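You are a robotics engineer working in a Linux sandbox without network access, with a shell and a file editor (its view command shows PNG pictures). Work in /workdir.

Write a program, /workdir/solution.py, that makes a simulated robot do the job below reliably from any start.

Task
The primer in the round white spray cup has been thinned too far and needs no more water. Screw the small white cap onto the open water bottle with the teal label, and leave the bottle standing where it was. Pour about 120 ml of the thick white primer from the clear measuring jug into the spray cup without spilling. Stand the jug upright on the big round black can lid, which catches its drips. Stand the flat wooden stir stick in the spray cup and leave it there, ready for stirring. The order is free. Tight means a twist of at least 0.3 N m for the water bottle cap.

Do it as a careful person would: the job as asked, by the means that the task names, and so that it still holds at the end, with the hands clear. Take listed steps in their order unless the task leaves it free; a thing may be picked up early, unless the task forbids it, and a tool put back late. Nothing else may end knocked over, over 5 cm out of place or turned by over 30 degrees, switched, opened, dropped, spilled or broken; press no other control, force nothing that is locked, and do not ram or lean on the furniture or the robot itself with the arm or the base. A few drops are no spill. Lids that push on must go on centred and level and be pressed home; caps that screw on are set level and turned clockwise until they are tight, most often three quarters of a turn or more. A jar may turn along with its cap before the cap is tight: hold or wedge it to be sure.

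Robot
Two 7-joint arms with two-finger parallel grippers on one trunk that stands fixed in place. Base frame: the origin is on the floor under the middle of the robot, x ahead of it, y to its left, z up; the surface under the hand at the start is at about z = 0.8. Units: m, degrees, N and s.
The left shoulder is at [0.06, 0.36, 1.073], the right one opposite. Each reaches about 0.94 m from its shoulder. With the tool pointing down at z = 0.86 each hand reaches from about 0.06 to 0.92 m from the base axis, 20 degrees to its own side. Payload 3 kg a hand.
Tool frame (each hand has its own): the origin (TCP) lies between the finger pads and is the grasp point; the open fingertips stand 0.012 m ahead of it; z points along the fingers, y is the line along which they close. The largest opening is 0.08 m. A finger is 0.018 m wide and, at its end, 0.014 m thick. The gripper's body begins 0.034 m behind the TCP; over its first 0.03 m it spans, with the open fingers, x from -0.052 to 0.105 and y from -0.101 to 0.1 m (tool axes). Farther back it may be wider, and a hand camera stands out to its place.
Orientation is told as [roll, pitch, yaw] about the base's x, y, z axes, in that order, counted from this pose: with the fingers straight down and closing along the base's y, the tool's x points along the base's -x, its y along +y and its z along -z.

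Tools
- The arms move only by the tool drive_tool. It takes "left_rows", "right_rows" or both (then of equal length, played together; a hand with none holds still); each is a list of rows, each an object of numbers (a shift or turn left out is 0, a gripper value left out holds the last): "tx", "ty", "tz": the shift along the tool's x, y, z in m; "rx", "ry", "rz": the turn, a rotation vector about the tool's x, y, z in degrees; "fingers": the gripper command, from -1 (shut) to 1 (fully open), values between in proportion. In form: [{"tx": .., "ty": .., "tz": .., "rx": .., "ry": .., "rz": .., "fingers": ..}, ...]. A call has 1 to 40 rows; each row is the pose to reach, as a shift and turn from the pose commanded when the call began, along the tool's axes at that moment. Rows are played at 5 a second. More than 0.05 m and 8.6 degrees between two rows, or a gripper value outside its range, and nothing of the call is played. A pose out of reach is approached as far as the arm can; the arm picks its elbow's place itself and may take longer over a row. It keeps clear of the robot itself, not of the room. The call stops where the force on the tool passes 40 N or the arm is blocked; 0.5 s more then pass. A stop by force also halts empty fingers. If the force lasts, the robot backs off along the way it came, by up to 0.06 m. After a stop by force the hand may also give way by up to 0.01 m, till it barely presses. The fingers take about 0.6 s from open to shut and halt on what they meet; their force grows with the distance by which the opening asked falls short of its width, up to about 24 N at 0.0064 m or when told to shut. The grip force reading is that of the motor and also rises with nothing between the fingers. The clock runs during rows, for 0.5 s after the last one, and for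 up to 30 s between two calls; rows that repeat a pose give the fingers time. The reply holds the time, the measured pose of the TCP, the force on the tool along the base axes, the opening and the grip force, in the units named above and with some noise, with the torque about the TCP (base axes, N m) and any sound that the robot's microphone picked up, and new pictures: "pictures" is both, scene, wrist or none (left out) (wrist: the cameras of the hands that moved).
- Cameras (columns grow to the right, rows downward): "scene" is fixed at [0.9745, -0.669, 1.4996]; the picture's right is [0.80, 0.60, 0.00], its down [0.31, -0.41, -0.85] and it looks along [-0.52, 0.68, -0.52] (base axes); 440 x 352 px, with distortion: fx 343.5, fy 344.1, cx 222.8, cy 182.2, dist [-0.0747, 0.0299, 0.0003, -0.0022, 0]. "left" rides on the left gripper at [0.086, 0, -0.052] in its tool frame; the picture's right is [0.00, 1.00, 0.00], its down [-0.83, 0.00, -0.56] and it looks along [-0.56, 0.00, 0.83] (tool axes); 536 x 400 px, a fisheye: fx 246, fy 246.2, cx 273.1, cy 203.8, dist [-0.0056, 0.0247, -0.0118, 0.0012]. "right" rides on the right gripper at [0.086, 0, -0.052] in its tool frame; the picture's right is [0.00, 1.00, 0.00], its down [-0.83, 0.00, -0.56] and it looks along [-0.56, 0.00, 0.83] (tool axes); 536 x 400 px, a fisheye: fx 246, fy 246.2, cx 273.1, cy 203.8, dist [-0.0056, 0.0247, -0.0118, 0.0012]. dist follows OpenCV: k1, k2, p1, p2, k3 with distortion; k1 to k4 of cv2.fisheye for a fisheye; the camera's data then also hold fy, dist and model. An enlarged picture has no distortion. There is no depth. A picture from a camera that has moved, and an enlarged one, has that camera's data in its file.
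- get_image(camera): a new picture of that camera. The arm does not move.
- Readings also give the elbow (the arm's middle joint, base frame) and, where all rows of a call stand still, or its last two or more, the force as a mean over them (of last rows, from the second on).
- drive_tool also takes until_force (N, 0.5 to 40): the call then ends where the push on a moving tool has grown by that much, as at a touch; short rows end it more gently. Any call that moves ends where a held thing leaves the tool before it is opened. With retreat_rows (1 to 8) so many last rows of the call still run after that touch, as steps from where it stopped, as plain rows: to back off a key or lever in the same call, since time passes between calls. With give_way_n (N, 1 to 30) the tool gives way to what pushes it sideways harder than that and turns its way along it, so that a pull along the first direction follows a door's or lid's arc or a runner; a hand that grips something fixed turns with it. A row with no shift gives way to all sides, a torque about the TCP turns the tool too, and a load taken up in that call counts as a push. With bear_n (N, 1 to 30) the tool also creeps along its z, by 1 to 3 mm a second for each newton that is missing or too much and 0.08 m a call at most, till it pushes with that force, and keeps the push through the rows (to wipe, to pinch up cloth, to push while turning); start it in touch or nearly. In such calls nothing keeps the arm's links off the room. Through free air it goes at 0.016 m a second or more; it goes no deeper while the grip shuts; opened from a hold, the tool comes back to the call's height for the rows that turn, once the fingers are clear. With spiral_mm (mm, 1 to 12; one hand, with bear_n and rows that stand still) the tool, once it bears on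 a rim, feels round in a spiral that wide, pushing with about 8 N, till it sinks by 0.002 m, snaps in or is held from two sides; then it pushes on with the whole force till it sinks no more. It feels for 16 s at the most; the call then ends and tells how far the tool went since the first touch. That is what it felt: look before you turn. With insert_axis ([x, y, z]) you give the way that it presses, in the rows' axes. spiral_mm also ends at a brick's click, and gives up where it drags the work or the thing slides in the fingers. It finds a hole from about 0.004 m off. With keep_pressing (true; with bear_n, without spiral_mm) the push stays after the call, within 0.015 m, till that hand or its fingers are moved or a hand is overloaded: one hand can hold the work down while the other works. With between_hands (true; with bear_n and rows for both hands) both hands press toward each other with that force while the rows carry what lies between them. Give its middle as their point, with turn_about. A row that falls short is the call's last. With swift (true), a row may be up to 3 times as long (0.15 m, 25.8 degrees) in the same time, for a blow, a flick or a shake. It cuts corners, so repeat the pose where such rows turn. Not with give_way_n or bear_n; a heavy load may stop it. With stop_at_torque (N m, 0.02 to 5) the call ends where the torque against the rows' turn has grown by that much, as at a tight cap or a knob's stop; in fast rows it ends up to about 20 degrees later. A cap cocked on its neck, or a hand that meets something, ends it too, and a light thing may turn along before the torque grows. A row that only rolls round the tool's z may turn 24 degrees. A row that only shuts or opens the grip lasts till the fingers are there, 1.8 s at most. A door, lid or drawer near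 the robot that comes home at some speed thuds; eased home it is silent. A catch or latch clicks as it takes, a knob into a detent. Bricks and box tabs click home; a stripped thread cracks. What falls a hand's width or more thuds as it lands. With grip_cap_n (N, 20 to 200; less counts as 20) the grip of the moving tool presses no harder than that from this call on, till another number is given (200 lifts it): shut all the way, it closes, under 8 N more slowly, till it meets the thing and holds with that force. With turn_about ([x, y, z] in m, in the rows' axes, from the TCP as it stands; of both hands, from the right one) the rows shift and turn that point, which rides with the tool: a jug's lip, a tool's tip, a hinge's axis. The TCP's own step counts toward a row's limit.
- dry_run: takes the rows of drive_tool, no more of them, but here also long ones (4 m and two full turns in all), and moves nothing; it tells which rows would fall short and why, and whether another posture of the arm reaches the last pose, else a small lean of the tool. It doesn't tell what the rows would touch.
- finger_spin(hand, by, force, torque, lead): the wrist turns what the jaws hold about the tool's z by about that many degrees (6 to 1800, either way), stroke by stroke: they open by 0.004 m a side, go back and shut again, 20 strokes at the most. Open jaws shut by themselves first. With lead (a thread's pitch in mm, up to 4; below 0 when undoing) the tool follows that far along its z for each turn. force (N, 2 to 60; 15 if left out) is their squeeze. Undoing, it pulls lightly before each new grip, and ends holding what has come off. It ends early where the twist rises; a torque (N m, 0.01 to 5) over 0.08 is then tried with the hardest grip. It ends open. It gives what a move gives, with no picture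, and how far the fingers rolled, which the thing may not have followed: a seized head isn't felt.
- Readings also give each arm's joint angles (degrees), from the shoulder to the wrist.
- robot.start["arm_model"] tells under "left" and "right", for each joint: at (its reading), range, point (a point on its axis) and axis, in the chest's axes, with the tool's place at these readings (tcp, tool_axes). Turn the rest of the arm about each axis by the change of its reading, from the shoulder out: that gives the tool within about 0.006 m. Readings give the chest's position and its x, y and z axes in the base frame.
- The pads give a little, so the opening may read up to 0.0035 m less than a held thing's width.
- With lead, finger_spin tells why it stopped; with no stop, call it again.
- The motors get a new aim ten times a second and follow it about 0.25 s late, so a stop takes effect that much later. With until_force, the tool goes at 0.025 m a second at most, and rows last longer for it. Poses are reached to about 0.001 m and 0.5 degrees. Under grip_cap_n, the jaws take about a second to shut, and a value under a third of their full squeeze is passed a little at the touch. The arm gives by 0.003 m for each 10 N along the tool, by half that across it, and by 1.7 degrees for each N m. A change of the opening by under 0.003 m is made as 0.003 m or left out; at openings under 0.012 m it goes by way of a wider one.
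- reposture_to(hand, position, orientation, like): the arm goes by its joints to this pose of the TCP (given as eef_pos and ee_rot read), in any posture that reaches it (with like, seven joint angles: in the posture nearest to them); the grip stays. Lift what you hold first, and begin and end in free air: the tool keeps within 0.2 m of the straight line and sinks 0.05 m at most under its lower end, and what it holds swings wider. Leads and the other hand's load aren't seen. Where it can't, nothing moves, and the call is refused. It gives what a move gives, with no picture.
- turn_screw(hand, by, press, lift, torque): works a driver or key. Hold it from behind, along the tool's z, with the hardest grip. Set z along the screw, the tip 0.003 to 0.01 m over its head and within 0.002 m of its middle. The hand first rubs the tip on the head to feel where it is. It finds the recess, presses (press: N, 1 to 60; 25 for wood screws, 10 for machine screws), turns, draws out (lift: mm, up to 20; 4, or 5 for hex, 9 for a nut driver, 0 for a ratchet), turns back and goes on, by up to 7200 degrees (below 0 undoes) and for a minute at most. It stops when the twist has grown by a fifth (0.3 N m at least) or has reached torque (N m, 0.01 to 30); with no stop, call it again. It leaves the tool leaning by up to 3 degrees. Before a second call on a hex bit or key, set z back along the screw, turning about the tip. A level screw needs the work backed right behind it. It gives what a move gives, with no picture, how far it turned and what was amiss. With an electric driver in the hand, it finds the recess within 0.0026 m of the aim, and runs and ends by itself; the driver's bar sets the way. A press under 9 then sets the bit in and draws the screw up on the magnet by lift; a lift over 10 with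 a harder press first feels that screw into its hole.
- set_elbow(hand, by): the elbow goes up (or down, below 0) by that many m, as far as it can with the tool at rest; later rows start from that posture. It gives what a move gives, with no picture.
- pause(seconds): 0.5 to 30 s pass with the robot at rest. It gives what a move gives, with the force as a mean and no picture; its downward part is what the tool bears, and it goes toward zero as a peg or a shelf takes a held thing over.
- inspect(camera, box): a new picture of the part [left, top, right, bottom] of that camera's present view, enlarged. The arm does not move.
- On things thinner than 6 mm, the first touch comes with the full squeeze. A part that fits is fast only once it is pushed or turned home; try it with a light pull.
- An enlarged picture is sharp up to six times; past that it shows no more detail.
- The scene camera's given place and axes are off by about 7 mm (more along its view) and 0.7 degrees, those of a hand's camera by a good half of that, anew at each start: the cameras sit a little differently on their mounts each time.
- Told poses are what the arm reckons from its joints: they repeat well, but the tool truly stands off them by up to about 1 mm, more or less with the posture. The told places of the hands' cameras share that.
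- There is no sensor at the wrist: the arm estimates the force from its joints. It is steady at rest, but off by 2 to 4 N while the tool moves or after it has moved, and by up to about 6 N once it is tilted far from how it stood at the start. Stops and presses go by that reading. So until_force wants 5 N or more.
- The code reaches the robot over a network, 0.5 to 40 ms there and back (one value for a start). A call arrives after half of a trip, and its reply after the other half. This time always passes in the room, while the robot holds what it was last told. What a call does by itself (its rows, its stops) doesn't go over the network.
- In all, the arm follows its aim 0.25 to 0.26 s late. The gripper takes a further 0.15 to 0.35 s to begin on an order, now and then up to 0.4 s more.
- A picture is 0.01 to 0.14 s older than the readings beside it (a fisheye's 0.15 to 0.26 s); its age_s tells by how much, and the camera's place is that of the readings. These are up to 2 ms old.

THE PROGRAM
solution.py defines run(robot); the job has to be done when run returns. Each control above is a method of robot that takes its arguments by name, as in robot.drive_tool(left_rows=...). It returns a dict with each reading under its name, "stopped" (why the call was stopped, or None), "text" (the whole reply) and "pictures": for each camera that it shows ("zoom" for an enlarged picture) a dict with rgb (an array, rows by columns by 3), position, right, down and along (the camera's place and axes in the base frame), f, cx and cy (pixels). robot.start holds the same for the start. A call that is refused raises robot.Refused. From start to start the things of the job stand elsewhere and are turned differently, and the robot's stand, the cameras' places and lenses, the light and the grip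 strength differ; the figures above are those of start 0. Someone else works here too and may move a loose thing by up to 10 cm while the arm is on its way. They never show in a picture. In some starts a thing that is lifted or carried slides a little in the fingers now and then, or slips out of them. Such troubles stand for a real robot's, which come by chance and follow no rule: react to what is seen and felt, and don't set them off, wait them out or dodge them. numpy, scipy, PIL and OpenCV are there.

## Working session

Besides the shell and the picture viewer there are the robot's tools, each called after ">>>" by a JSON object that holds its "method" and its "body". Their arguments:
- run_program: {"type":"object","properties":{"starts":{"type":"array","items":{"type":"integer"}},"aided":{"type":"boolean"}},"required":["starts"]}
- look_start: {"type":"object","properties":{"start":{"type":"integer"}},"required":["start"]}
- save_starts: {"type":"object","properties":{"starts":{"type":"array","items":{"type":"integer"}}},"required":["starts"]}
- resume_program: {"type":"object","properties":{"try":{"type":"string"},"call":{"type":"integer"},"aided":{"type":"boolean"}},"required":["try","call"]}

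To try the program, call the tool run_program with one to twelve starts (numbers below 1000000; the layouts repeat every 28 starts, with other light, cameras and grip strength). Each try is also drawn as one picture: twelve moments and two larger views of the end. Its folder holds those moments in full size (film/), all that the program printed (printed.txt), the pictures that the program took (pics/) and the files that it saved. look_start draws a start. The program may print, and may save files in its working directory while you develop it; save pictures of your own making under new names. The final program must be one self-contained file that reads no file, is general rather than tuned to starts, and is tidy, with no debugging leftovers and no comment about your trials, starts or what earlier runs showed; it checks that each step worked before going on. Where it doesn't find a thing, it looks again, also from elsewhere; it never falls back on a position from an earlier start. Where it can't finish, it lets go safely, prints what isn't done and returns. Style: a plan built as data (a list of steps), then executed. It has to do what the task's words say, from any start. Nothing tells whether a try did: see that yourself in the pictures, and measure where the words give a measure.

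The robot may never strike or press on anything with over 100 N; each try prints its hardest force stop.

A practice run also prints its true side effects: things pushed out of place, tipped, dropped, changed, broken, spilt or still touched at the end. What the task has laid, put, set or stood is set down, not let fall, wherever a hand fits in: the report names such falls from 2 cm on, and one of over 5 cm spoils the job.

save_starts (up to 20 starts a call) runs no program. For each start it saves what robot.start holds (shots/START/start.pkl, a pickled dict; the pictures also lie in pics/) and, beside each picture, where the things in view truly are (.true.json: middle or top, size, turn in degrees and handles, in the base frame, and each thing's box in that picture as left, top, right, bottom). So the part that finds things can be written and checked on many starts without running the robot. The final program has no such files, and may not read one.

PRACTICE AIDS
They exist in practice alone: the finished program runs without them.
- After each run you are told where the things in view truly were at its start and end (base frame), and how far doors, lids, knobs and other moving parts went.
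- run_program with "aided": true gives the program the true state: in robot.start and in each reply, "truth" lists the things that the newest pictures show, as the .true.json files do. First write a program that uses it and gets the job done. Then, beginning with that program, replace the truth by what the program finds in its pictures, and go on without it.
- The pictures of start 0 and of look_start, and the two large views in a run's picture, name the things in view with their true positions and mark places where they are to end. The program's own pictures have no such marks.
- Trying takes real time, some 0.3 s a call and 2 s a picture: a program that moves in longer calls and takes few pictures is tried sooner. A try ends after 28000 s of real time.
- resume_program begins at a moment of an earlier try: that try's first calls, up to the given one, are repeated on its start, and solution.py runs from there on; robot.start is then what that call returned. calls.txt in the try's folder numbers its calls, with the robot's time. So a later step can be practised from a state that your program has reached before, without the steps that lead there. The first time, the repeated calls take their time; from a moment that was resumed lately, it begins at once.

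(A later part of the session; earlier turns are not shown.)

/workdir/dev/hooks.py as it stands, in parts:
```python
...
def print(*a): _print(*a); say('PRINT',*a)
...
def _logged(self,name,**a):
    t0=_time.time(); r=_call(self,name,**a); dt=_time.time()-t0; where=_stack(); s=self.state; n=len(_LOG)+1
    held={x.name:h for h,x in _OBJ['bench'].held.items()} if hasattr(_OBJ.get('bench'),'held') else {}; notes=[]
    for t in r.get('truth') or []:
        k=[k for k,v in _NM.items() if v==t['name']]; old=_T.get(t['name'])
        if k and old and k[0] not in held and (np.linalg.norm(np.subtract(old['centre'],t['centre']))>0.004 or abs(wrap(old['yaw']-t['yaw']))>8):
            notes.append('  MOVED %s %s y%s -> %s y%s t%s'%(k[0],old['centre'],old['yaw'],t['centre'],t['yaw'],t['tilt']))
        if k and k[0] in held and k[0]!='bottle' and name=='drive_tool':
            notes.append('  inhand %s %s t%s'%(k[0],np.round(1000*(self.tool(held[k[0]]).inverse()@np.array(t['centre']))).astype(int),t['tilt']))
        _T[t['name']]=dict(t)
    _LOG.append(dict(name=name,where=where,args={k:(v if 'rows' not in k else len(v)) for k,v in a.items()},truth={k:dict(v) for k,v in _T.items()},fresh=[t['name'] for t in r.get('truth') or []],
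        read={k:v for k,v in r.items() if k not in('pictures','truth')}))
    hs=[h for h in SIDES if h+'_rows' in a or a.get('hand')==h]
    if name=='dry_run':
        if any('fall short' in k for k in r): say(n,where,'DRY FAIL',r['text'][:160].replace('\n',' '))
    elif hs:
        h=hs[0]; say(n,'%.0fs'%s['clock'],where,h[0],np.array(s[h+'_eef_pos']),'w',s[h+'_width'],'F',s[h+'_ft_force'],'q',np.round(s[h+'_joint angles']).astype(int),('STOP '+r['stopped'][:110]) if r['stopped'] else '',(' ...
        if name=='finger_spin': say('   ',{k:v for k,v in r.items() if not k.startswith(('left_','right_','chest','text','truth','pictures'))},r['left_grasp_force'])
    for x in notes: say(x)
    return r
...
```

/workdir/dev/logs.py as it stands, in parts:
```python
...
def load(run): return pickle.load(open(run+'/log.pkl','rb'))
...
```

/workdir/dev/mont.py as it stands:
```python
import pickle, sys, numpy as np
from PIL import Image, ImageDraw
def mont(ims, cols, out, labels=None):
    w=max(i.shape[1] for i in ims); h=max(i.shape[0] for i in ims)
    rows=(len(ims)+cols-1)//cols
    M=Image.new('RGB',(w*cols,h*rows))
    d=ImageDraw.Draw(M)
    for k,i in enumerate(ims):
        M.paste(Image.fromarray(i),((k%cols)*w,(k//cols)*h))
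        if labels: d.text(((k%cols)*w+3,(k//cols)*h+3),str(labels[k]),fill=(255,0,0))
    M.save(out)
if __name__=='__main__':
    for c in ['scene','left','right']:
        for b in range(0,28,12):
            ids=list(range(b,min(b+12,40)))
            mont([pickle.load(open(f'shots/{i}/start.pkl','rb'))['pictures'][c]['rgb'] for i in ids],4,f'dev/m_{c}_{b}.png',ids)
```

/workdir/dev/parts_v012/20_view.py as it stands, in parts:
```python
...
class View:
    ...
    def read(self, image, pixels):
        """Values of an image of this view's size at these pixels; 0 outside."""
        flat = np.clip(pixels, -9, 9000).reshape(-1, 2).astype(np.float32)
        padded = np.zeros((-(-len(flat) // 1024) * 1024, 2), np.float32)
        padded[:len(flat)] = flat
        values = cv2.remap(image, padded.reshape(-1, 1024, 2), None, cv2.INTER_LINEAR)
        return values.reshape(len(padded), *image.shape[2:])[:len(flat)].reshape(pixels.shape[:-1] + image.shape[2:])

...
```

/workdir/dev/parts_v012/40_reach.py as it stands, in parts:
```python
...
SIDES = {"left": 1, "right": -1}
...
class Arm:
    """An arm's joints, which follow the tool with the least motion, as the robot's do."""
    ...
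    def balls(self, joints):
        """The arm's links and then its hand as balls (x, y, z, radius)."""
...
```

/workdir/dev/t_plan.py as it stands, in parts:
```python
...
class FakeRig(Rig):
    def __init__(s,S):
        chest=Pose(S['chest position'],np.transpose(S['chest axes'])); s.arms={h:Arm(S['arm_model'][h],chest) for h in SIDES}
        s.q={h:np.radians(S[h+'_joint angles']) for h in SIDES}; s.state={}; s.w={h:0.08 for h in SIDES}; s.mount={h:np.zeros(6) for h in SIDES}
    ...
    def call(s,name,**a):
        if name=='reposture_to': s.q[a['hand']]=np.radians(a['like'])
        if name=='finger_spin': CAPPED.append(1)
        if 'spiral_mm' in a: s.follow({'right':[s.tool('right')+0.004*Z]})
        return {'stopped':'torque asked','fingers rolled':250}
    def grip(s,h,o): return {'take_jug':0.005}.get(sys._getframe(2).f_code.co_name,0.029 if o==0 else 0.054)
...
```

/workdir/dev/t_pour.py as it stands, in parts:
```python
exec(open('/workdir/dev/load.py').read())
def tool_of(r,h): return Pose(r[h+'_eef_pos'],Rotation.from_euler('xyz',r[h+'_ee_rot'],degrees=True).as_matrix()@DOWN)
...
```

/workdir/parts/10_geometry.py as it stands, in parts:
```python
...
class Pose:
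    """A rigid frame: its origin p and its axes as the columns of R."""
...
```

```bash
cd /workdir; show(){ grep -v "inhand\|^    {" runs/$1/log.txt | sed 's/ F \[[^]]*\]//' | cut -c1-175; }; show 014_start33 | sed -n '/examine_bottle/,/PRINT screw.*not where/p' | grep -v "survey [lr] \|/release" | head -70
```

```text
48 136s examine_bottle/park l [0.342  0.5411 1.2404] w 0.0299 q [-35 -40   1 130   1  89 -34]  
50 138s examine_bottle/examine_neck/hover r [ 0.4005 -0.233   1.0498] w 0.08 q [ -8 -22  24 141  14  78   8]  
  ~ fit_round examine_neck cap 0.30
  ~ fit_neck examine_neck 1.00
  = examine_neck bottle -0.4,-0.5 
  = examine_bottle 
53 140s take_cap/grasp_cap/examine_cap/hover r [ 0.4338 -0.355   1.0447] w 0.08 q [-17 -18  17 139   5  77  -4]  
  ~ fit_round examine_cap cap 0.92
  = examine_cap cap -0.1,-0.1 
56 145s take_cap/grasp_cap r [ 0.3703 -0.3506  0.8447] w 0.0461 q [-21  -1  17 159  23  44  21]  
  ~ refit confirm cap 0.80 0.2
58 147s take_cap/grasp_cap/take r [ 0.3697 -0.3498  0.8195] w 0.0461 q [-21   4  17 158  24  40  20]  
59 148s take_cap/grasp_cap/take r [ 0.3698 -0.3499  0.8156] w 0.0461 q [-21   5  17 158  24  39  19]  
60 150s take_cap/grasp_cap/take r [ 0.3698 -0.3499  0.8156] w 0.0291 q [-21   5  17 158  24  39  19]  
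61 151s take_cap/grasp_cap/take r [ 0.3699 -0.3498  0.8454] w 0.0291 q [-21  -2  17 159  24  44  20]  
63 155s take_cap/put_down r [ 0.2694 -0.5232  0.8356] w 0.0291 q [-38  -3  -1 163   4  45   3]  
64 158s take_cap/put_down/lower r [ 0.2699 -0.5235  0.8158] w 0.0291 q [-38   1  -1 163   4  41   2]  
71 167s take_cap/grasp_cap/examine_cap/hover r [ 0.3156 -0.5698  1.0443] w 0.0542 q [-41 -26   1 146   2  77   4]  
  ~ fit_round examine_cap cap 0.92
  = examine_cap cap +0.1,+0.9 
74 171s take_cap/grasp_cap r [ 0.2708 -0.5222  0.8426] w 0.0462 q [-97 -56  88 172  83  57 -43]  
  ~ refit confirm cap 0.77 0.1
76 173s take_cap/grasp_cap/take r [ 0.2701 -0.5234  0.817 ] w 0.0462 q [-103  -54   96  171   90   53  -46]  
77 175s take_cap/grasp_cap/take r [ 0.27   -0.5233  0.8126] w 0.0462 q [-104  -53   98  170   90   53  -47]  
78 176s take_cap/grasp_cap/take r [ 0.27   -0.5233  0.8126] w 0.0294 q [-104  -53   98  170   90   53  -47]  
79 178s take_cap/grasp_cap/take r [ 0.2693 -0.5231  0.843 ] w 0.0294 q [-97 -56  88 172  82  56 -42]  
80 181s hold_bottle/park r [ 0.34   -0.5402  1.2402] w 0.0294 q [-89 -53  33 129  26  98 -64]  
81 183s hold_bottle/park r [ 0.3405 -0.5404  1.2396] w 0.0294 q [-22 -40  -7 130  -4  90 -28]  
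83 191s hold_bottle l [ 0.3637 -0.1745  0.9051] w 0.08 q [  33   28   13  122   98   62 -149]  
85 194s hold_bottle/examine_neck/hover r [ 0.4022 -0.2331  1.0483] w 0.0294 q [ -8 -22  24 141  13  78   9]  
  ~ fit_round examine_neck cap 0.24
  ~ fit_neck examine_neck 0.98
  = examine_neck bottle -0.5,-0.1 
87 198s hold_bottle l [ 0.3373 -0.2289  0.9049] w 0.08 q [  78   34  -28  118  114   75 -144]  
88 200s hold_bottle l [ 0.3376 -0.229   0.905 ] w 0.0574 q [  78   34  -28  117  114   75 -144]  
90 202s hold_bottle/examine_neck/hover r [ 0.4013 -0.2328  1.0484] w 0.0294 q [ -8 -22  24 141  13  78   8]  
  ~ fit_round examine_neck cap 0.43
  ~ fit_neck examine_neck 0.99
  = examine_neck bottle -0.6,-0.2 
  ~ fit_held_cap held_cap [-0.4  0.1 11.9] 0.61 proud 42.3
93 203s seat_cap r [ 0.4013 -0.2328  1.0483] w 0.0294 q [ -8 -22  24 141  13  78   8]  
PRINT screw the cap onto the water bottle: the right hand ended 0.069 m and 72 degrees off its goal: None
94 206s clear_hands r [ 0.34   -0.5399  1.2413] w 0.0294 q [-19 -41  -9 130  -6  90 -38]  
100 219s clear_hands/park l [0.3405 0.5407 1.2401] w 0.0797 q [-15 -41 -12 130  -8  90 -24]  
  ~ evidence cup 0.51 jug 0.94 lid 0.48 bottle 0.45 stick 0.89 can 0.44
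  = survey cup +0.2,-1.0 jug -0.7,+1.6 +0.0deg lid -1.0,+1.9 bottle -0.6,-0.2 stick -1.4,-0.1 -0.5deg can +4.5,-1.3 
107 248s clear_hands/put_down r [ 0.2691 -0.5227  0.8331] w 0.0294 q [-99 -51  90 172  83  52 -43]  
108 252s clear_hands/put_down/lower r [ 0.2695 -0.5231  0.8126] w 0.0294 q [-105  -50   97  170   88   49  -46]  
114 262s clear_hands/park r [ 0.3394 -0.5395  1.2402] w 0.0544 q [-87 -52  32 129  26  98 -62]  
115 264s clear_hands/park r [ 0.3402 -0.5401  1.2402] w 0.0544 q [-22 -40  -7 131  -4  90 -28]  
121 285s survey/park l [0.34   0.5404 1.2397] w 0.0797 q [-15 -41 -12 130  -8  90 -24]  
  ~ evidence cup 0.79 jug 0.93 lid 0.45 bottle 0.50 stick 0.86 cap 0.70 can 0.26
  = survey cup +0.2,-1.0 jug -0.7,+1.6 +0.0deg lid -1.0,+1.9 bottle -0.6,-0.2 stick -1.3,-0.8 +0.0deg cap +0.1,+0.9 can +4.5,-1.3 
123 294s examine_bottle/examine_neck/hover r [ 0.4014 -0.2331  1.05  ] w 0.08 q [-37 -32  49 140  25  83  -4]  
  ~ fit_round examine_neck cap 0.28
  ~ fit_neck examine_neck 0.97
  = examine_neck bottle -0.9,-0.1 
  = examine_bottle 
126 297s take_cap/grasp_cap/examine_cap/hover r [ 0.3364 -0.5233  1.0438] w 0.08 q [-52 -32  25 149   3  75 -34]  
  ~ fit_round examine_cap cap 0.92
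  = examine_cap cap -0.0,+0.4 
129 300s take_cap/grasp_cap r [ 0.2695 -0.5242  0.8432] w 0.0461 q [-97 -55  87 172  82  55 -88]  
  ~ refit confirm cap 0.87 0.4
131 302s take_cap/grasp_cap/take r [ 0.2706 -0.5234  0.8169] w 0.0461 q [-103  -52   96  171   89   52  -91]  
132 304s take_cap/grasp_cap/take r [ 0.2698 -0.5242  0.8127] w 0.0461 q [-105  -52   97  170   90   51  -93]  
133 306s take_cap/grasp_cap/take r [ 0.2698 -0.5242  0.8127] w 0.0296 q [-105  -52   97  170   90   51  -93]  
134 307s take_cap/grasp_cap/take r [ 0.2695 -0.5231  0.8429] w 0.0296 q [-97 -54  87 173  82  55 -88]  
135 310s hold_bottle/park r [ 0.3393 -0.5402  1.2404] w 0.0296 q [-101  -60   37  128   33  104  -72]  
136 313s hold_bottle/park r [ 0.3398 -0.5401  1.2401] w 0.0296 q [-22 -40  -7 130  -4  90 -28]  
138 320s hold_bottle l [ 0.3608 -0.1741  0.9048] w 0.0797 q [  81   33  -37  123  112   83 -145]  
```

```bash
cd /workdir; python - <<'E'
import pickle
L=pickle.load(open('runs/014_start33/log.pkl','rb'))['log']
for n in (92,93): print(n,L[n-1]['name'],L[n-1]['args'],L[n-1]['read']['text'][:500],'\n')
L=pickle.load(open('runs/014_start30/log.pkl','rb'))['log']
for i,l in enumerate(L):
    if l['where']=='seat_cap': print(i+1,l['args'],l['read']['text'][:400],l['read']['left_joint angles'],l['read']['right_joint angles'],'\n'); break
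E
show(){ grep -v "inhand\|^    {" runs/$1/log.txt | sed 's/ F \[[^]]*\]//' | cut -c1-175; }; show 014_start33 | sed -n '/^138 /,$p' | grep -v "survey [lr] \|/release\|~ fit\|= survey" | head -32
```

```text
92 inspect {'camera': 'right', 'box': [213, 230, 331, 347]} 3.85 times; it has an f, cx and cy of its own 

93 drive_tool {'right_rows': 23} clock: 202.6
left_eef_pos: [0.3376, -0.2289, 0.905]
left_ee_rot: [-0.4, -75.9, -114.9]
left_ft_force: [3.8, 0.2, -0.4]
left_ft_torque: [0.11, 0.14, -0.36]
left_width: 0.0574
left_grasp_force: 6.5
left_joint angles: [77.7, 33.7, -27.9, 117.3, 113.5, 75.1, -143.5]
left_elbow: [0.1482, 0.138, 1.2951]
right_eef_pos: [0.4013, -0.2328, 1.0483]
right_ee_rot: [0.4, 18.1, 0.3]
right_ft_force: [2.1, -0.3, -1.6]
right_ft_torque: [-0.07, 0.37, -0.06]
right_width: 0.0294
right_grasp_force: 27.9
right_joint a 

161 {'right_rows': 27} clock: 322.6
left_eef_pos: [0.3982, -0.1706, 0.9054]
left_ee_rot: [-0.9, -76.1, -117.3]
left_ft_force: [-3.1, 0.5, 2.3]
left_ft_torque: [0.35, -0.36, 0.22]
left_width: 0.0577
left_grasp_force: 4.8
left_joint angles: [89.7, 47.1, -54.0, 117.0, 116.6, 98.5, -139.2]
left_elbow: [0.128, 0.0958, 1.2518]
right_eef_pos: [0.4599, -0.1752, 1.0492]
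right_ee_rot: [0.0, 17.9, 1.8]
right_ft_force: [-1.2, 2.4,  [89.7, 47.1, -54.0, 117.0, 116.6, 98.5, -139.2] [2.5, -7.5, 19.1, 127.6, 8.5, 76.6, 16.1] 

138 320s hold_bottle l [ 0.3608 -0.1741  0.9048] w 0.0797 q [  81   33  -37  123  112   83 -145]  
140 323s hold_bottle/examine_neck/hover r [ 0.4005 -0.2329  1.049 ] w 0.0296 q [ -8 -22  24 141  13  78   8]  
  = examine_neck bottle -0.8,-0.4 
142 327s hold_bottle l [ 0.3374 -0.2292  0.9053] w 0.0797 q [  83   35  -33  118  116   78 -143]  
143 328s hold_bottle l [ 0.3373 -0.2292  0.9055] w 0.0576 q [  83   35  -33  118  116   78 -143]  
145 330s hold_bottle/examine_neck/hover r [ 0.4013 -0.2335  1.0488] w 0.0296 q [ -8 -22  24 141  13  78   8]  
  = examine_neck bottle -0.5,-0.4 
148 331s seat_cap r [ 0.3999 -0.2336  1.049 ] w 0.0296 q [ -8 -22  24 141  13  78   7]  
PRINT screw the cap onto the water bottle: the right hand ended 0.068 m and 70 degrees off its goal: None
149 334s clear_hands r [ 0.3417 -0.5408  1.2392] w 0.0296 q [-19 -40  -9 130  -6  90 -39]  
155 347s clear_hands/park l [0.3382 0.5404 1.2412] w 0.0798 q [-14 -42 -13 130  -8  91 -23]  
  ~ evidence cup 0.62 jug 0.93 lid 0.53 bottle 0.52 stick 0.91 can 0.26
162 376s clear_hands/put_down r [ 0.1707 -0.6977  0.8329] w 0.0296 q [-15   1 -56 164   4  16 -74]  
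163 380s clear_hands/put_down/lower r [ 0.1696 -0.6973  0.8125] w 0.0296 q [-21   8 -44 162  26  13 -90]  
169 389s clear_hands/park r [ 0.3404 -0.5403  1.2406] w 0.0546 q [-19 -41  -9 130  -6  90 -26]  
  ~ evidence cup 0.70 jug 0.94 lid 0.47 bottle 0.54 stick 0.90 cap 0.54 can 0.27
176 417s examine_bottle/examine_neck/hover r [ 0.4013 -0.2335  1.0481] w 0.0795 q [-14 -23  29 141  15  78   7]  
  = examine_neck bottle -0.4,-0.1 
  = examine_bottle 
PRINT screw the cap onto the water bottle: no hand finds a way to look down on its work
183 425s clear_hands/park r [ 0.3414 -0.5399  1.2396] w 0.0795 q [-26 -40  -4 130  -3  90 -30]  
189 446s survey/park l [0.3404 0.5405 1.24  ] w 0.0798 q [-15 -41 -12 130  -8  90 -24]  
190 447s survey/park r [ 0.3397 -0.5399  1.24  ] w 0.0795 q [-22 -40  -7 131  -4  90 -28]  
  ~ evidence cup 0.79 jug 0.93 lid 0.44 bottle 0.50 stick 0.86 cap 0.60 can 0.26
192 457s examine_bottle/examine_neck/hover r [ 0.4004 -0.2331  1.0479] w 0.0795 q [ -8 -22  24 141  13  78   8]  
  = examine_neck bottle -0.3,+0.2 
  = examine_bottle 
195 460s take_cap/grasp_cap/examine_cap/hover r [ 0.6988 -0.2701  1.0447] w 0.0795 q [-9 33 23 76 -8 91 13]  
PRINT screw the cap onto the water bottle: the cap is not where it was
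202 469s clear_hands/park r [ 0.3402 -0.541   1.2413] w 0.0795 q [-30 -40  -2 130  -1  90 -31]  
  ~ evidence cup 0.76 jug 0.93 lid 0.44 bottle 0.50 stick 0.85 cap 0.52 can 0.27
209 496s examine_bottle/examine_neck/hover r [ 0.4014 -0.233   1.0481] w 0.0795 q [-37 -32  50 140  25  83  -3]  
```

```bash
cd /workdir; python - <<'E'
import pickle
L=pickle.load(open('runs/014_start33/log.pkl','rb'))['log']
print(L[92]['read']['text'][500:]); print({k:v for k,v in L[92]['read'].items() if not k.startswith(('left','right','text','chest'))})
L=pickle.load(open('runs/014_start30/log.pkl','rb'))['log']
print(L[160]['read']['text'][560:])
import glob
for r in sorted(glob.glob('runs/01[234]_start*')):
    L=pickle.load(open(r+'/log.pkl','rb'))['log']
    for l in L:
        if l['where']=='seat_cap' and l['name']=='drive_tool':
            print(r[5:],[round(x) for x in l['read']['left_joint angles']],l['read']['left_ee_rot'],l['read']['right_ee_rot'],l['read']['right_eef_pos']); break
E
```

```text
ngles: [-8.0, -22.0, 23.9, 140.7, 13.3, 77.7, 7.8]
right_elbow: [0.017, -0.3201, 1.3941]
right hand out of reach, approached as far as the arm can: row 1 (row 1: the arm would meet the other arm; short by 0.003 m and 4.0 degrees)
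right joints allow a turn about the tool's z of: [0.0, -230.0]
chest position: [-0.0, -0.0, 1.0731]
chest axes: [[1.0, 0.0, 0.0], [0.0, 1.0, 0.0], [0.0, 0.0, 1.0]]
{'stopped': None, 'clock': 202.6}
w: [0.0951, -0.3309, 1.3959]
right hand out of reach, approached as far as the arm can: row 2 (row 2: the arm would meet the other arm; short by 0.004 m and 5.0 degrees)
right joints allow a turn about the tool's z of: [100.0, -220.0]
chest position: [0.0001, 0.0, 1.073]
chest axes: [[1.0, 0.0, 0.0], [0.0, 1.0, 0.0], [0.0, 0.0, 1.0]]
stops so far: 2, the hardest at 40 N
012_start12 [24, 46, 41, 115, -106, 109, -32] [-1.6, 85.8, -151.8] [0.0, 0.1, 81.7] [0.5123, -0.0238, 1.0294]
012_start13 [13, 35, 16, 120, 70, 85, 28] [-0.1, 86.0, 48.2] [-0.1, 0.8, 82.1] [0.3866, -0.0524, 1.0473]
012_start15 [69, 38, -24, 108, 103, 80, -141] [-0.1, -76.0, -122.5] [-0.2, 0.0, 66.8] [0.3693, -0.2343, 1.0296]
012_start16 [56, 63, 5, 61, 92, 54, -122] [0.2, -76.1, -117.0] [-0.1, 0.0, 33.1] [0.3963, -0.4296, 1.0295]
012_start17 [37, 16, 13, 140, 132, 56, -164] [0.2, -75.9, -90.7] [0.0, 0.1, 84.6] [0.3369, -0.1309, 1.0293]
012_start18 [16, 44, 22, 106, 68, 82, 35] [0.3, 86.0, 44.6] [-0.2, 0.0, 78.3] [0.3977, -0.1361, 1.0291]
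012_start19 [48, 60, 6, 65, 92, 54, -124] [0.1, -76.1, -111.1] [0.3, 0.4, 42.5] [0.4752, -0.3785, 1.0301]
012_start20 [75, 30, -37, 128, 115, 80, -147] [-0.3, -76.3, -104.3] [-0.1, 0.0, 78.6] [0.4082, -0.1279, 1.0288]
012_start22 [37, 51, 32, 98, -98, 110, -36] [-1.0, 86.1, -144.3] [0.0, 0.2, 76.8] [0.5181, -0.0727, 1.0299]
012_start23 [15, 18, 20, 138, 147, 51, -172] [0.3, -76.0, -62.9] [0.2, 0.2, 82.4] [0.4882, -0.0311, 1.0301]
012_start25 [58, 56, -32, 82, 104, 92, -130] [0.3, -76.1, -121.3] [-0.1, 0.1, 61.4] [0.5295, -0.2181, 1.0289]
013_start26 [-46, -81, 116, 149, 25, -33, 72] [0.0, -76.3, -17.7] [-0.1, 0.1, 86.4] [0.4266, -0.0415, 1.0265]
013_start27 [60, 43, -23, 99, 147, 46, -145] [0.5, -76.4, -63.9] [0.2, 0.0, 63.3] [0.6243, -0.1722, 1.0269]
014_start28 [8, 59, 51, 96, 47, 50, -126] [-0.3, -75.9, -131.9] [0.2, 0.0, 62.1] [0.3849, -0.2601, 1.0266]
014_start30 [90, 47, -54, 117, 117, 98, -139] [-0.9, -76.1, -117.3] [0.0, 17.9, 1.8] [0.4599, -0.1752, 1.0492]
014_start31 [0, 29, 34, 124, 145, 42, -177] [0.4, -76.0, -59.4] [0.1, -0.3, 77.0] [0.5645, -0.0456, 1.0268]
014_start33 [78, 34, -28, 117, 114, 75, -144] [-0.4, -75.9, -114.9] [0.4, 18.1, 0.3] [0.4013, -0.2328, 1.0483]
014_start34 [-53, -84, 106, 124, 0, 19, 100] [-0.4, -76.0, 16.7] [0.1, -0.1, 77.5] [0.5127, -0.0687, 1.0271]
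014_start35 [4, 56, 48, 97, 51, 52, -128] [-1.0, -75.9, -126.1] [0.2, -0.1, 65.0] [0.4368, -0.2226, 1.0268]
014_start36 [-48, -41, 117, 148, -105, 49, 1] [0.3, 86.0, 175.6] [0.1, 0.0, 92.8] [0.4023, 0.0225, 1.0266]
014_start38 [11, 22, 33, 134, 146, 47, -175] [-1.1, -76.1, -69.5] [-0.2, -0.1, 79.1] [0.4393, -0.1026, 1.0276]
014_start39 [55, 33, 15, 123, -140, 71, -22] [1.0, 85.9, 150.6] [0.3, 0.1, 67.9] [0.3906, -0.2178, 1.027]
014_start43 [-1, 69, 62, 97, 23, 55, -115] [-0.7, -76.1, -142.0] [-0.1, -0.2, 67.2] [0.3665, -0.233, 1.0262]
014_start52 [164, -74, -107, 122, 25, 22, -117] [1.2, -75.9, -124.9] [-0.1, -0.3, 75.1] [0.3377, -0.2012, 1.0267]
```

View /workdir/runs/014_start33/film.png

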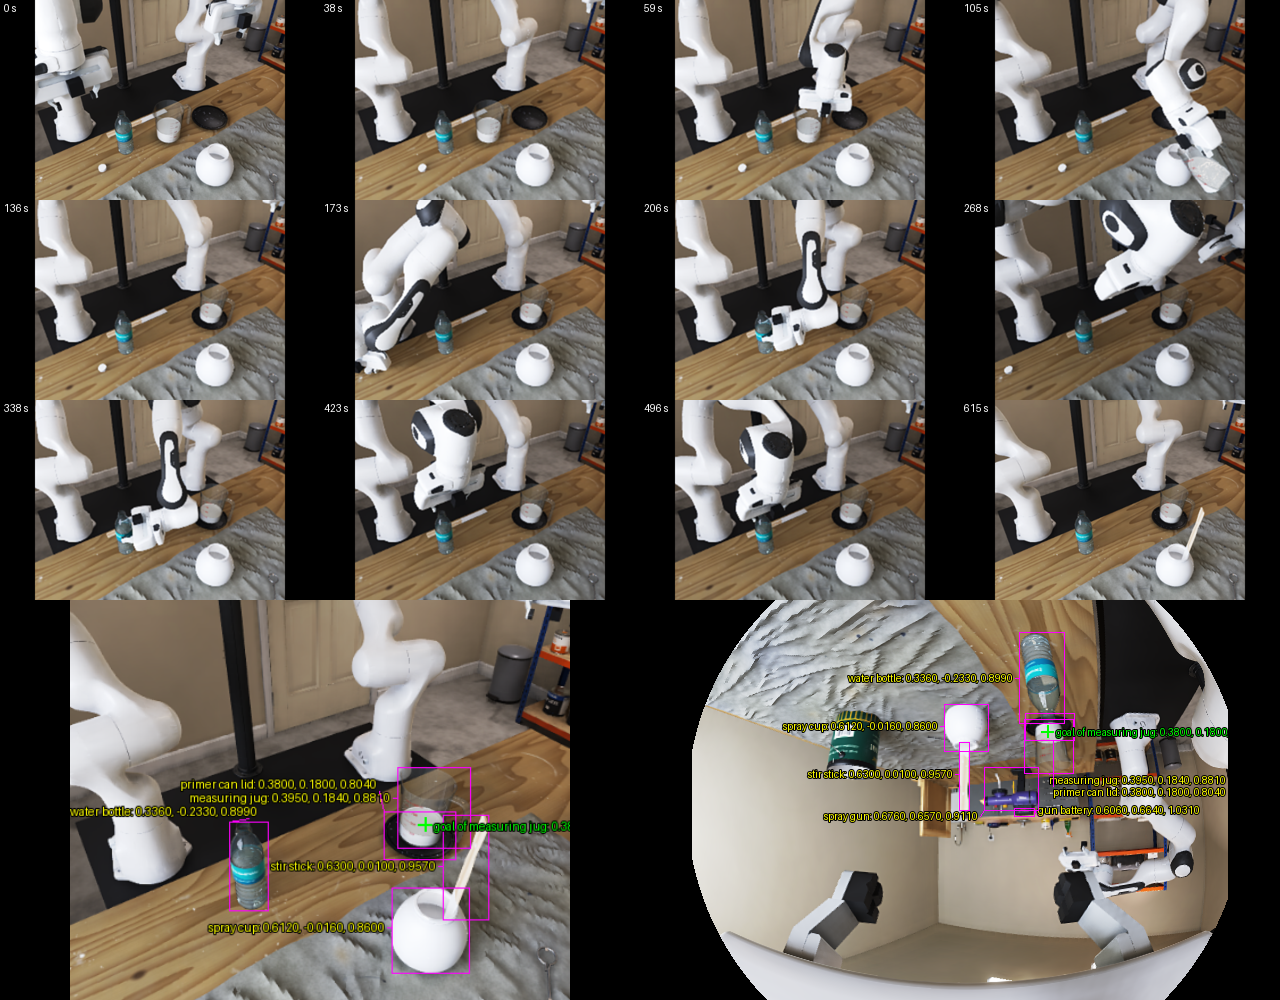

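```bash
cd /workdir; cat > dev/t_b.py <<'E'
exec(open('/workdir/dev/load.py').read())
S=pickle.load(open('shots/33/start.pkl','rb'))
chest=Pose(S['chest position'],np.transpose(S['chest axes'])); A={h:Arm(S['arm_model'][h],chest) for h in SIDES}
def near(r):
    l,rr=(A[h].balls(np.radians(r[h+'_joint angles'])) for h in SIDES)
    d=np.linalg.norm(l[:,None,:3]-rr[:,:3],axis=-1)-l[:,3:]-rr[:,3]
    return [(int(i),int(j),round(float(d[i,j]),3)) for i,j in zip(*np.unravel_index(np.argsort(d,None)[:3],d.shape))]
for run in sorted(glob.glob('runs/01[234]_start*')):
    L=pickle.load(open(run+'/log.pkl','rb'))['log']
    o=[];seen=set()
    for l in L:
        r=l['read']
        if 'left_joint angles' in r and 'would meet' in r.get('text','') and l['where'] not in seen:
            seen.add(l['where']); t=r['text']; k=t.index('would meet'); print('  MEET',run[5:],l['where'],near(r),t[k:k+70].split('\n')[0])
    k=[i for i,l in enumerate(L) if l['where'].startswith('seat_cap') and l['name']=='drive_tool']
    if k:
        h=[l for l in L[:k[0]] if l['name']=='drive_tool'][-1]['read']
        f=[l['read'] for l in L if l['name']=='finger_spin']
        print(run[5:],'hover yaw',h['right_ee_rot'][2],near(h)[0],'left',h['left_ee_rot'][1:],'spin',(near(f[0])[0],f[0]['right_ee_rot'][2],f[0]['fingers rolled']) if f else '')
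E
python dev/t_b.py
```

```text
012_start12 hover yaw -0.2 (9, 0, 0.299) left [85.9, -152.3] spin ((7, 9, 0.01), 168.9, 264.0)
012_start13 hover yaw -0.1 (18, 0, 0.459) left [85.9, 50.2] spin ((18, 19, 0.034), 38.9, 270.0)
012_start15 hover yaw -0.1 (3, 4, 0.302) left [-76.0, -122.9] spin ((19, 16, 0.058), 33.3, 251.0)
012_start16 hover yaw -0.1 (6, 0, 0.293) left [-76.1, -117.1] spin ((19, 17, 0.05), 0.9, 251.0)
012_start17 hover yaw 0.0 (14, 0, 0.313) left [-75.9, -90.6] spin ((11, 17, 0.054), 53.0, 244.0)
012_start18 hover yaw 0.1 (3, 4, 0.409) left [86.0, 43.8] spin ((18, 19, 0.03), 42.8, 270.0)
012_start19 hover yaw -0.2 (19, 17, 0.34) left [-76.1, -111.1] spin ((19, 17, 0.05), 0.3, 251.0)
012_start20 hover yaw 0.1 (3, 4, 0.333) left [-76.2, -103.5] spin ((19, 15, 0.059), 99.5, 270.0)
012_start22 hover yaw 0.1 (10, 0, 0.284) left [86.1, -143.7] spin ((7, 9, -0.006), -4.7, 211.0)
012_start23 hover yaw 0.0 (9, 0, 0.412) left [-76.1, -63.0] spin ((11, 17, 0.028), 46.1, 253.0)
012_start25 hover yaw -0.1 (3, 0, 0.351) left [-76.1, -121.8] spin ((19, 15, 0.057), 90.2, 246.0)
  MEET 013_start26 tighten/release [(5, 1, 0.258), (5, 2, 0.261), (4, 2, 0.267)] would meet the robot's body; short by 0.003 m and 0.0 degrees)
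013_start26 hover yaw -0.1 (19, 18, 0.135) left [-76.3, -18.0] spin ((19, 17, 0.052), 51.6, 266.0)
013_start27 hover yaw 0.0 (17, 17, 0.118) left [-76.3, -64.3] spin ((11, 17, 0.048), 18.9, 257.0)
014_start28 hover yaw 0.1 (11, 17, 0.067) left [-75.9, -131.6] spin ((19, 16, 0.051), 0.8, 394.0)
  MEET 014_start30 seat_cap [(11, 17, 0.064), (20, 17, 0.092), (12, 17, 0.098)] would meet the other arm; short by 0.004 m and 5.0 degrees)
014_start30 hover yaw -0.1 (11, 17, 0.066) left [-76.1, -117.3] spin 
014_start31 hover yaw -0.1 (17, 17, 0.12) left [-76.0, -59.5] spin ((11, 17, 0.023), 40.5, 253.0)
  MEET 014_start33 seat_cap [(11, 17, 0.064), (20, 17, 0.094), (22, 17, 0.099)] would meet the other arm; short by 0.003 m and 4.0 degrees)
014_start33 hover yaw 0.3 (11, 17, 0.064) left [-75.9, -114.9] spin 
014_start34 hover yaw 0.3 (9, 18, 0.129) left [-76.0, 16.8] spin ((9, 18, 0.044), 24.2, 272.0)
014_start35 hover yaw -0.3 (11, 17, 0.069) left [-75.9, -125.9] spin ((19, 19, 0.053), 32.0, 251.0)
014_start36 hover yaw -0.2 (18, 18, 0.114) left [86.0, 174.9] spin ((18, 17, 0.021), 58.9, 267.0)
014_start38 hover yaw -0.3 (11, 17, 0.103) left [-76.1, -69.2] spin ((11, 17, 0.026), 40.9, 266.0)
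014_start39 hover yaw 0.4 (18, 18, 0.112) left [85.9, 151.3] spin ((18, 17, 0.031), 21.9, 277.0)
014_start43 hover yaw 0.2 (11, 17, 0.071) left [-76.1, -141.9] spin ((19, 19, 0.052), 24.4, 276.0)
014_start52 hover yaw -0.3 (20, 17, 0.09) left [-75.9, -125.1] spin ((19, 19, 0.055), 34.6, 270.0)
```

```bash
cd /workdir; cat > dev/show.sh <<'E'
#!/bin/bash
grep -v "inhand\|^    {" /workdir/runs/$1/log.txt | sed 's/ F \[[^]]*\]//' | grep -v "survey [lr] \|/release\|/park " | cut -c1-165
E
chmod +x dev/show.sh; echo 45; dev/show.sh 014_start45 | sed -n '1,2p;/stand_jug\/lower/,/PRINT screw/p' | head -30; echo 30;  dev/show.sh 014_start30 | sed -n '1,2p;/examine_bottle/,/PRINT screw/p' | grep -v "/take r\|~ fit" | head -32
```

```text
45
  ~ evidence cup 0.78 jug 0.75 lid 0.60 bottle 0.56 stick 0.82 cap 0.81 can 0.28
  = survey cup +0.8,-0.0 jug -1.1,+0.8 -90.0deg lid -1.2,-0.7 bottle +0.2,-2.6 stick -0.0,-1.1 -0.2deg cap -1.4,-4.2 can [ 0.992 -0.066] 
34 113s stand_jug/lower l [0.427  0.2976 0.9297] w 0.0044 q [   8  -14    2  157   -2   41 -112] STOP stopped in row 24 (left hand): the force on the tool changed by
42 124s examine_jug/hover l [0.3454 0.2723 1.0935] w 0.0298 q [ 11 -51  15 159  -7  68 -97]  
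  ~ fit_primer examine_jug 0.92
  ~ fit_spout examine_jug 0.12
  = examine_jug jug -1.0,+0.9 +1.0deg full 403 left 288 poured 114
45 125s examine_jug/hover l [0.3479 0.2729 1.0945] w 0.0298 q [ 11 -51  14 159  -7  68 -98]  
  ~ fit_primer examine_jug 0.91
  ~ fit_spout examine_jug 0.08
PRINT stand the jug on the can lid: the jug's spout cannot be made out
  ~ evidence cup 0.72 jug 0.84 lid 0.55 bottle 0.59 stick 0.86 cap 0.72 can 0.30
  = survey cup +2.4,-2.4 jug -1.0,+0.9 +1.0deg lid -1.2,-0.7 bottle +0.2,-2.6 stick +0.2,-1.4 -0.5deg cap -1.4,-4.2 can +6.0,-1.0 
59 164s examine_jug/hover l [0.4441 0.3299 1.0925] w 0.0798 q [-35 -22  35 132  11  85  -7]  
  ~ fit_primer examine_jug 0.91
  ~ fit_spout examine_jug 0.30
  = examine_jug jug -1.4,+2.3 +1.0deg full 403 left 284 poured 118
63 170s examine_bottle/examine_neck/hover r [ 0.4053 -0.133   1.0493] w 0.08 q [-11 -16  38 133  18  77  18]  
  ~ fit_round examine_neck cap 0.34
  ~ fit_neck examine_neck 1.00
  = examine_neck bottle -0.3,-0.5 
  = examine_bottle 
66 172s take_cap/grasp_cap/examine_cap/hover r [ 0.4347 -0.2045  1.0442] w 0.08 q [-14 -15  32 134  13  76  11]  
  ~ fit_round examine_cap cap 0.91
  = examine_cap cap +0.3,-1.0 
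68 take_cap/grasp_cap/choose DRY FAIL right hand would fall short: row 12 (row 12: the arm would meet the robot's body; short by 0.076 m and 0.0 degrees; another pos
PRINT screw the cap onto the water bottle: no hand finds a way to the cap
30
  ~ evidence cup 0.53 jug 0.75 lid 0.66 bottle 0.53 stick 0.87 cap 0.54 can 0.36
  = survey cup +4.7,-1.3 jug -1.6,+1.2 -94.0deg lid -2.0,-0.9 bottle +0.2,+0.5 stick -0.0,-1.2 +0.3deg cap +1.0,+2.1 can +5.3,+2.0 
51 144s examine_bottle/examine_neck/hover r [ 0.4622 -0.1776  1.0478] w 0.03 q [ -5  -8  26 127  10  77  17]  
  = examine_neck bottle +0.4,+1.4 
  = examine_bottle 
54 145s take_cap/grasp_cap/examine_cap/hover r [ 0.4366 -0.2481  1.0439] w 0.03 q [ -7 -15  21 136   9  76   8]  
  = examine_cap cap -0.0,+0.6 
57 150s take_cap/grasp_cap r [ 0.3696 -0.249   0.844 ] w 0.046 q [-15  -6  37 166  31  23  53]  
  ~ refit confirm cap 0.70 0.8
64 158s take_cap/put_down r [ 0.3698 -0.2496  0.8348] w 0.0293 q [-15  -3  37 166  29  20  54]  
65 161s take_cap/put_down/lower r [ 0.3704 -0.2494  0.8141] w 0.0293 q [-16   3  36 166  25  15  56] STOP stopped in row 16 (right hand): the force on the tool chang
72 170s take_cap/grasp_cap/examine_cap/hover r [ 0.4032 -0.3067  1.0433] w 0.0542 q [-18 -30  18 150  25  71  46]  
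  = examine_cap cap +0.4,+0.5 
75 173s take_cap/grasp_cap r [ 0.3693 -0.2491  0.8445] w 0.0464 q [-14  -6  36 166  31  23  53]  
  ~ refit confirm cap 0.72 0.2
82 181s take_cap/put_down r [ 0.3706 -0.2489  0.8344] w 0.0293 q [-14  -3  37 166  30  20  54]  
83 185s take_cap/put_down/lower r [ 0.3706 -0.2496  0.8142] w 0.0293 q [-15   3  36 166  26  14  56]  
90 194s take_cap/grasp_cap/examine_cap/hover r [ 0.4042 -0.3058  1.0442] w 0.0542 q [-20 -30  20 150  26  72  46]  
  = examine_cap cap +0.3,+1.1 
93 197s take_cap/grasp_cap r [ 0.3696 -0.2482  0.8447] w 0.046 q [-17  -6  40 166  32  23  52]  
  ~ refit confirm cap 0.70 0.3
100 205s take_cap/put_down r [ 0.371  -0.2494  0.8343] w 0.0293 q [-18  -3  40 166  29  20  54]  
101 209s take_cap/put_down/lower r [ 0.3705 -0.249   0.8143] w 0.0293 q [-18   3  39 166  24  15  57] STOP stopped in row 16 (right hand): the force on the tool pass
PRINT screw the cap onto the water bottle: there is no room to take the cap level
119 254s examine_bottle/examine_neck/hover r [ 0.461  -0.1756  1.0481] w 0.0792 q [-12  -8  32 128  11  76  16]  
  = examine_neck bottle +0.1,+1.3 
  = examine_bottle 
122 255s take_cap/grasp_cap/examine_cap/hover r [ 0.436  -0.2492  1.0437] w 0.0792 q [-14 -16  27 136  11  76   6]  
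  = examine_cap cap -0.8,+0.4 
125 260s take_cap/grasp_cap r [ 0.3693 -0.2499  0.8444] w 0.0464 q [-23  -7  46 166  33  24  52]  
  ~ refit confirm cap 0.74 1.5
132 275s take_cap/put_down r [ 0.336  -0.0524  0.8329] w 0.0293 q [-64 -18 118 150  56  29  64]  
```

```bash
cd /workdir; echo 35; dev/show.sh 014_start35 | sed -n '/stand_jug/,$p' | grep  "PRINT\|~ refit\|~ evid\|MOVED\|put_down\|STOP\|= examine\|HEARD\|spot_st" | head -40; echo 43; dev/show.sh 014_start43 | grep -B3 -A12 "held thing left" | head -24;  echo 28; dev/show.sh 014_start28 | grep -A12 "stand_stick/lower" | grep -v "= survey"; grep "spot_stood" runs/014*/log.txt | awk '{printf "%s %s; ", substr($1,15,2),$NF}'
```

```text
35
  ~ refit confirm lid 0.32 3.8
PRINT pour about 120 ml of primer into the spray cup: the lid no longer shows where it was
  ~ evidence cup 0.56 lid 0.75 bottle 0.43 stick 0.91 cap 0.61 can 0.36
44 159s clear_hands/put_down r [ 0.3911 -0.0104  1.0863] w 0.0027 q [ 24 -19  23 139   3  48   3]  
45 161s clear_hands/put_down r [ 0.3906 -0.0104  0.9451] w 0.0027 q [ 20  -4  27 147  -8  25  14]  
46 165s clear_hands/put_down/lower r [ 0.3899 -0.0099  0.9296] w 0.0027 q [ 20  -2  27 148 -12  23  17] STOP stopped in row 14 (right hand): the force on the tool ch
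  ~ evidence cup 0.71 jug 0.49 lid 0.72 bottle 0.50 stick 0.91 cap 0.52 can 0.30
  ~ evidence cup 0.67 jug 0.46 lid 0.70 bottle 0.50 stick 0.92 cap 0.59 can 0.31
  ~ evidence cup 0.69 jug 0.50 lid 0.70 bottle 0.52 stick 0.91 cap 0.71 can 0.18
  ~ evidence cup 0.71 jug 0.50 lid 0.72 bottle 0.50 stick 0.91 cap 0.51 can 0.29
PRINT pour about 120 ml of primer into the spray cup: the jug is nowhere to be seen
  ~ evidence cup 0.69 jug 0.48 lid 0.70 bottle 0.51 stick 0.92 cap 0.59 can 0.31
  ~ evidence cup 0.69 jug 0.49 lid 0.71 bottle 0.52 stick 0.92 cap 0.71 can 0.19
  ~ evidence cup 0.71 jug 0.50 lid 0.73 bottle 0.50 stick 0.91 cap 0.53 can 0.30
  ~ evidence cup 0.68 jug 0.46 lid 0.70 bottle 0.50 stick 0.92 cap 0.60 can 0.32
PRINT pour about 120 ml of primer into the spray cup: the jug is nowhere to be seen
  ~ evidence cup 0.69 jug 0.48 lid 0.71 bottle 0.52 stick 0.92 cap 0.72 can 0.19
  ~ evidence cup 0.71 jug 0.49 lid 0.73 bottle 0.49 stick 0.91 cap 0.52 can 0.30
  ~ evidence cup 0.67 jug 0.46 lid 0.70 bottle 0.50 stick 0.92 cap 0.59 can 0.32
  ~ evidence cup 0.68 jug 0.49 lid 0.71 bottle 0.52 stick 0.92 cap 0.71 can 0.19
PRINT pour about 120 ml of primer into the spray cup: the jug is nowhere to be seen
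  ~ evidence cup 0.71 jug 0.49 lid 0.72 bottle 0.49 stick 0.91 cap 0.52 can 0.29
  ~ evidence cup 0.68 jug 0.46 lid 0.70 bottle 0.50 stick 0.92 cap 0.59 can 0.33
  ~ evidence cup 0.70 jug 0.50 lid 0.71 bottle 0.52 stick 0.92 cap 0.71 can 0.18
  ~ evidence cup 0.70 jug 0.50 lid 0.72 bottle 0.50 stick 0.91 cap 0.52 can 0.30
  = examine_jug jug +0.8,-0.8 +0.0deg full 343 left 212 poured 131
  = examine_jug jug +0.6,-0.4 +0.0deg full 343 left 207 poured 136
  ~ refit confirm jug 0.91 0.2
162 642s stand_jug/lower l [0.418  0.2866 0.9324] w 0.0031 q [  28  -19  -19  162   -4   35 -156] STOP stopped in row 21 (left hand): the force on the tool changed b
  = examine_jug jug -0.5,-1.6 +1.0deg full 343 left 213 poured 130
  = examine_neck bottle -0.0,+0.5 
  = examine_bottle 
PRINT screw the cap onto the water bottle: the cap is not where it was
  ~ evidence cup 0.66 jug 0.88 lid 0.55 bottle 0.52 stick 0.93 cap 0.58 can 0.31
  = examine_neck bottle -0.0,+0.6 
  = examine_bottle 
  = examine_cap cap -0.2,+0.4 
  ~ refit confirm cap 0.74 0.8
205 725s take_cap/put_down r [ 0.3857 -0.1035  0.8339] w 0.0293 q [-62 -33 106 148  69  43  46]  
206 729s take_cap/put_down/lower r [ 0.3854 -0.102   0.815 ] w 0.0293 q [-66 -35 112 147  73  42  44]  
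43
17 58s take_jug/take r [ 0.4841 -0.0459  0.9275] w 0.0281 q [  35   17   -3  115   13   67 -165]  
18 59s take_jug/take r [ 0.4841 -0.0458  0.9277] w 0.0049 q [  35   17   -3  116   14   67 -166]  
19 61s take_jug/take r [ 0.4842 -0.0459  0.9573] w 0.0046 q [  35   15   -2  114   12   71 -164]  
20 69s tip_jug r [ 0.6648 -0.0254  1.1859] w 0.0 q [ 30  20 -14  82  46  79 -58] STOP stopped in row 40 (right hand): the held thing left the tool; the commanded pos
PRINT pour about 120 ml of primer into the spray cup: the right hand ended 0.168 m and 72 degrees off its goal: stopped in row 40 (right hand): the held thing left t
  ~ evidence cup 0.53 jug 0.70 lid 0.73 bottle 0.57 stick 0.89 cap 0.55 can 0.38
  = survey cup -1.4,+1.6 jug +1.1,+0.5 -9.0deg lid -0.0,+2.5 bottle -0.1,-0.5 stick +0.4,-1.3 -0.0deg cap -0.1,-3.2 can +6.6,+0.9 
33 108s examine_jug/hover l [0.6308 0.039  1.091 ] w 0.0799 q [-6 32 42 79 -5 85 64]  
  ~ fit_primer examine_jug 1.00
  ~ fit_spout examine_jug 0.20
  = examine_jug jug +0.9,-0.7 +0.0deg full 330 left 332 poured -2
36 116s plan_pour/examine_cup r [ 0.6943 -0.1302  1.0999] w 0.0797 q [ 9 22 14 84 -5 74  3]  
  ~ fit_cup examine_cup 0.81
  = examine_cup cup -0.3,+0.5 
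40 126s take_jug r [ 0.5278 -0.0296  0.9763] w 0.0284 q [  38   11   -8  121   31   51 -116]  
  ~ refit confirm jug 0.81 3.2
42 129s take_jug/take r [ 0.5258 -0.0281  0.9313] w 0.0284 q [  37   15   -6  122   34   46 -119]  
28
133 356s stand_stick/lower l [0.8747 0.0301 1.0092] w 0.0269 q [   6   57   32   72 -147   57  -51] STOP stopped in row 12 (left hand): the force on the tool changed
141 377s examine_stick/watch l [0.34   0.5403 1.2393] w 0.0799 q [-17 -49 -29 142  28  79 -88]  
143 380s examine_stick/watch r [ 0.3402 -0.5399  1.2399] w 0.0796 q [ -1 -57 -40 141  17  76 -80]  
  ~ spot_stood_stick examine_stick 0.55
  ~ evidence cup 0.60 jug 0.93 lid 0.60 bottle 0.58 stick 0.38 cap 0.45 can 0.36
  ~ evidence cup 0.70 jug 0.94 lid 0.49 bottle 0.53 stick 0.58 cap 0.50 can 0.30
160 444s examine_stick/hover r [ 0.7809 -0.4401  1.0552] w 0.0796 q [ -5  34   7  75 -33  75 -79]  
  ~ fit_stick examine_stick 0.16
PRINT stand the stir stick in the spray cup: the stick is not where it was
  ~ evidence cup 0.66 jug 0.93 lid 0.54 bottle 0.53 stick 0.54 cap 0.47 can 0.33
28 0.55; 28 0.55; 28 0.55; 30 0.70; 31 0.72; 33 0.78; 34 0.79; 35 0.85; 36 0.68; 38 0.77; 39 0.64; 43 0.61; 45 0.69; 52 0.75; 
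```

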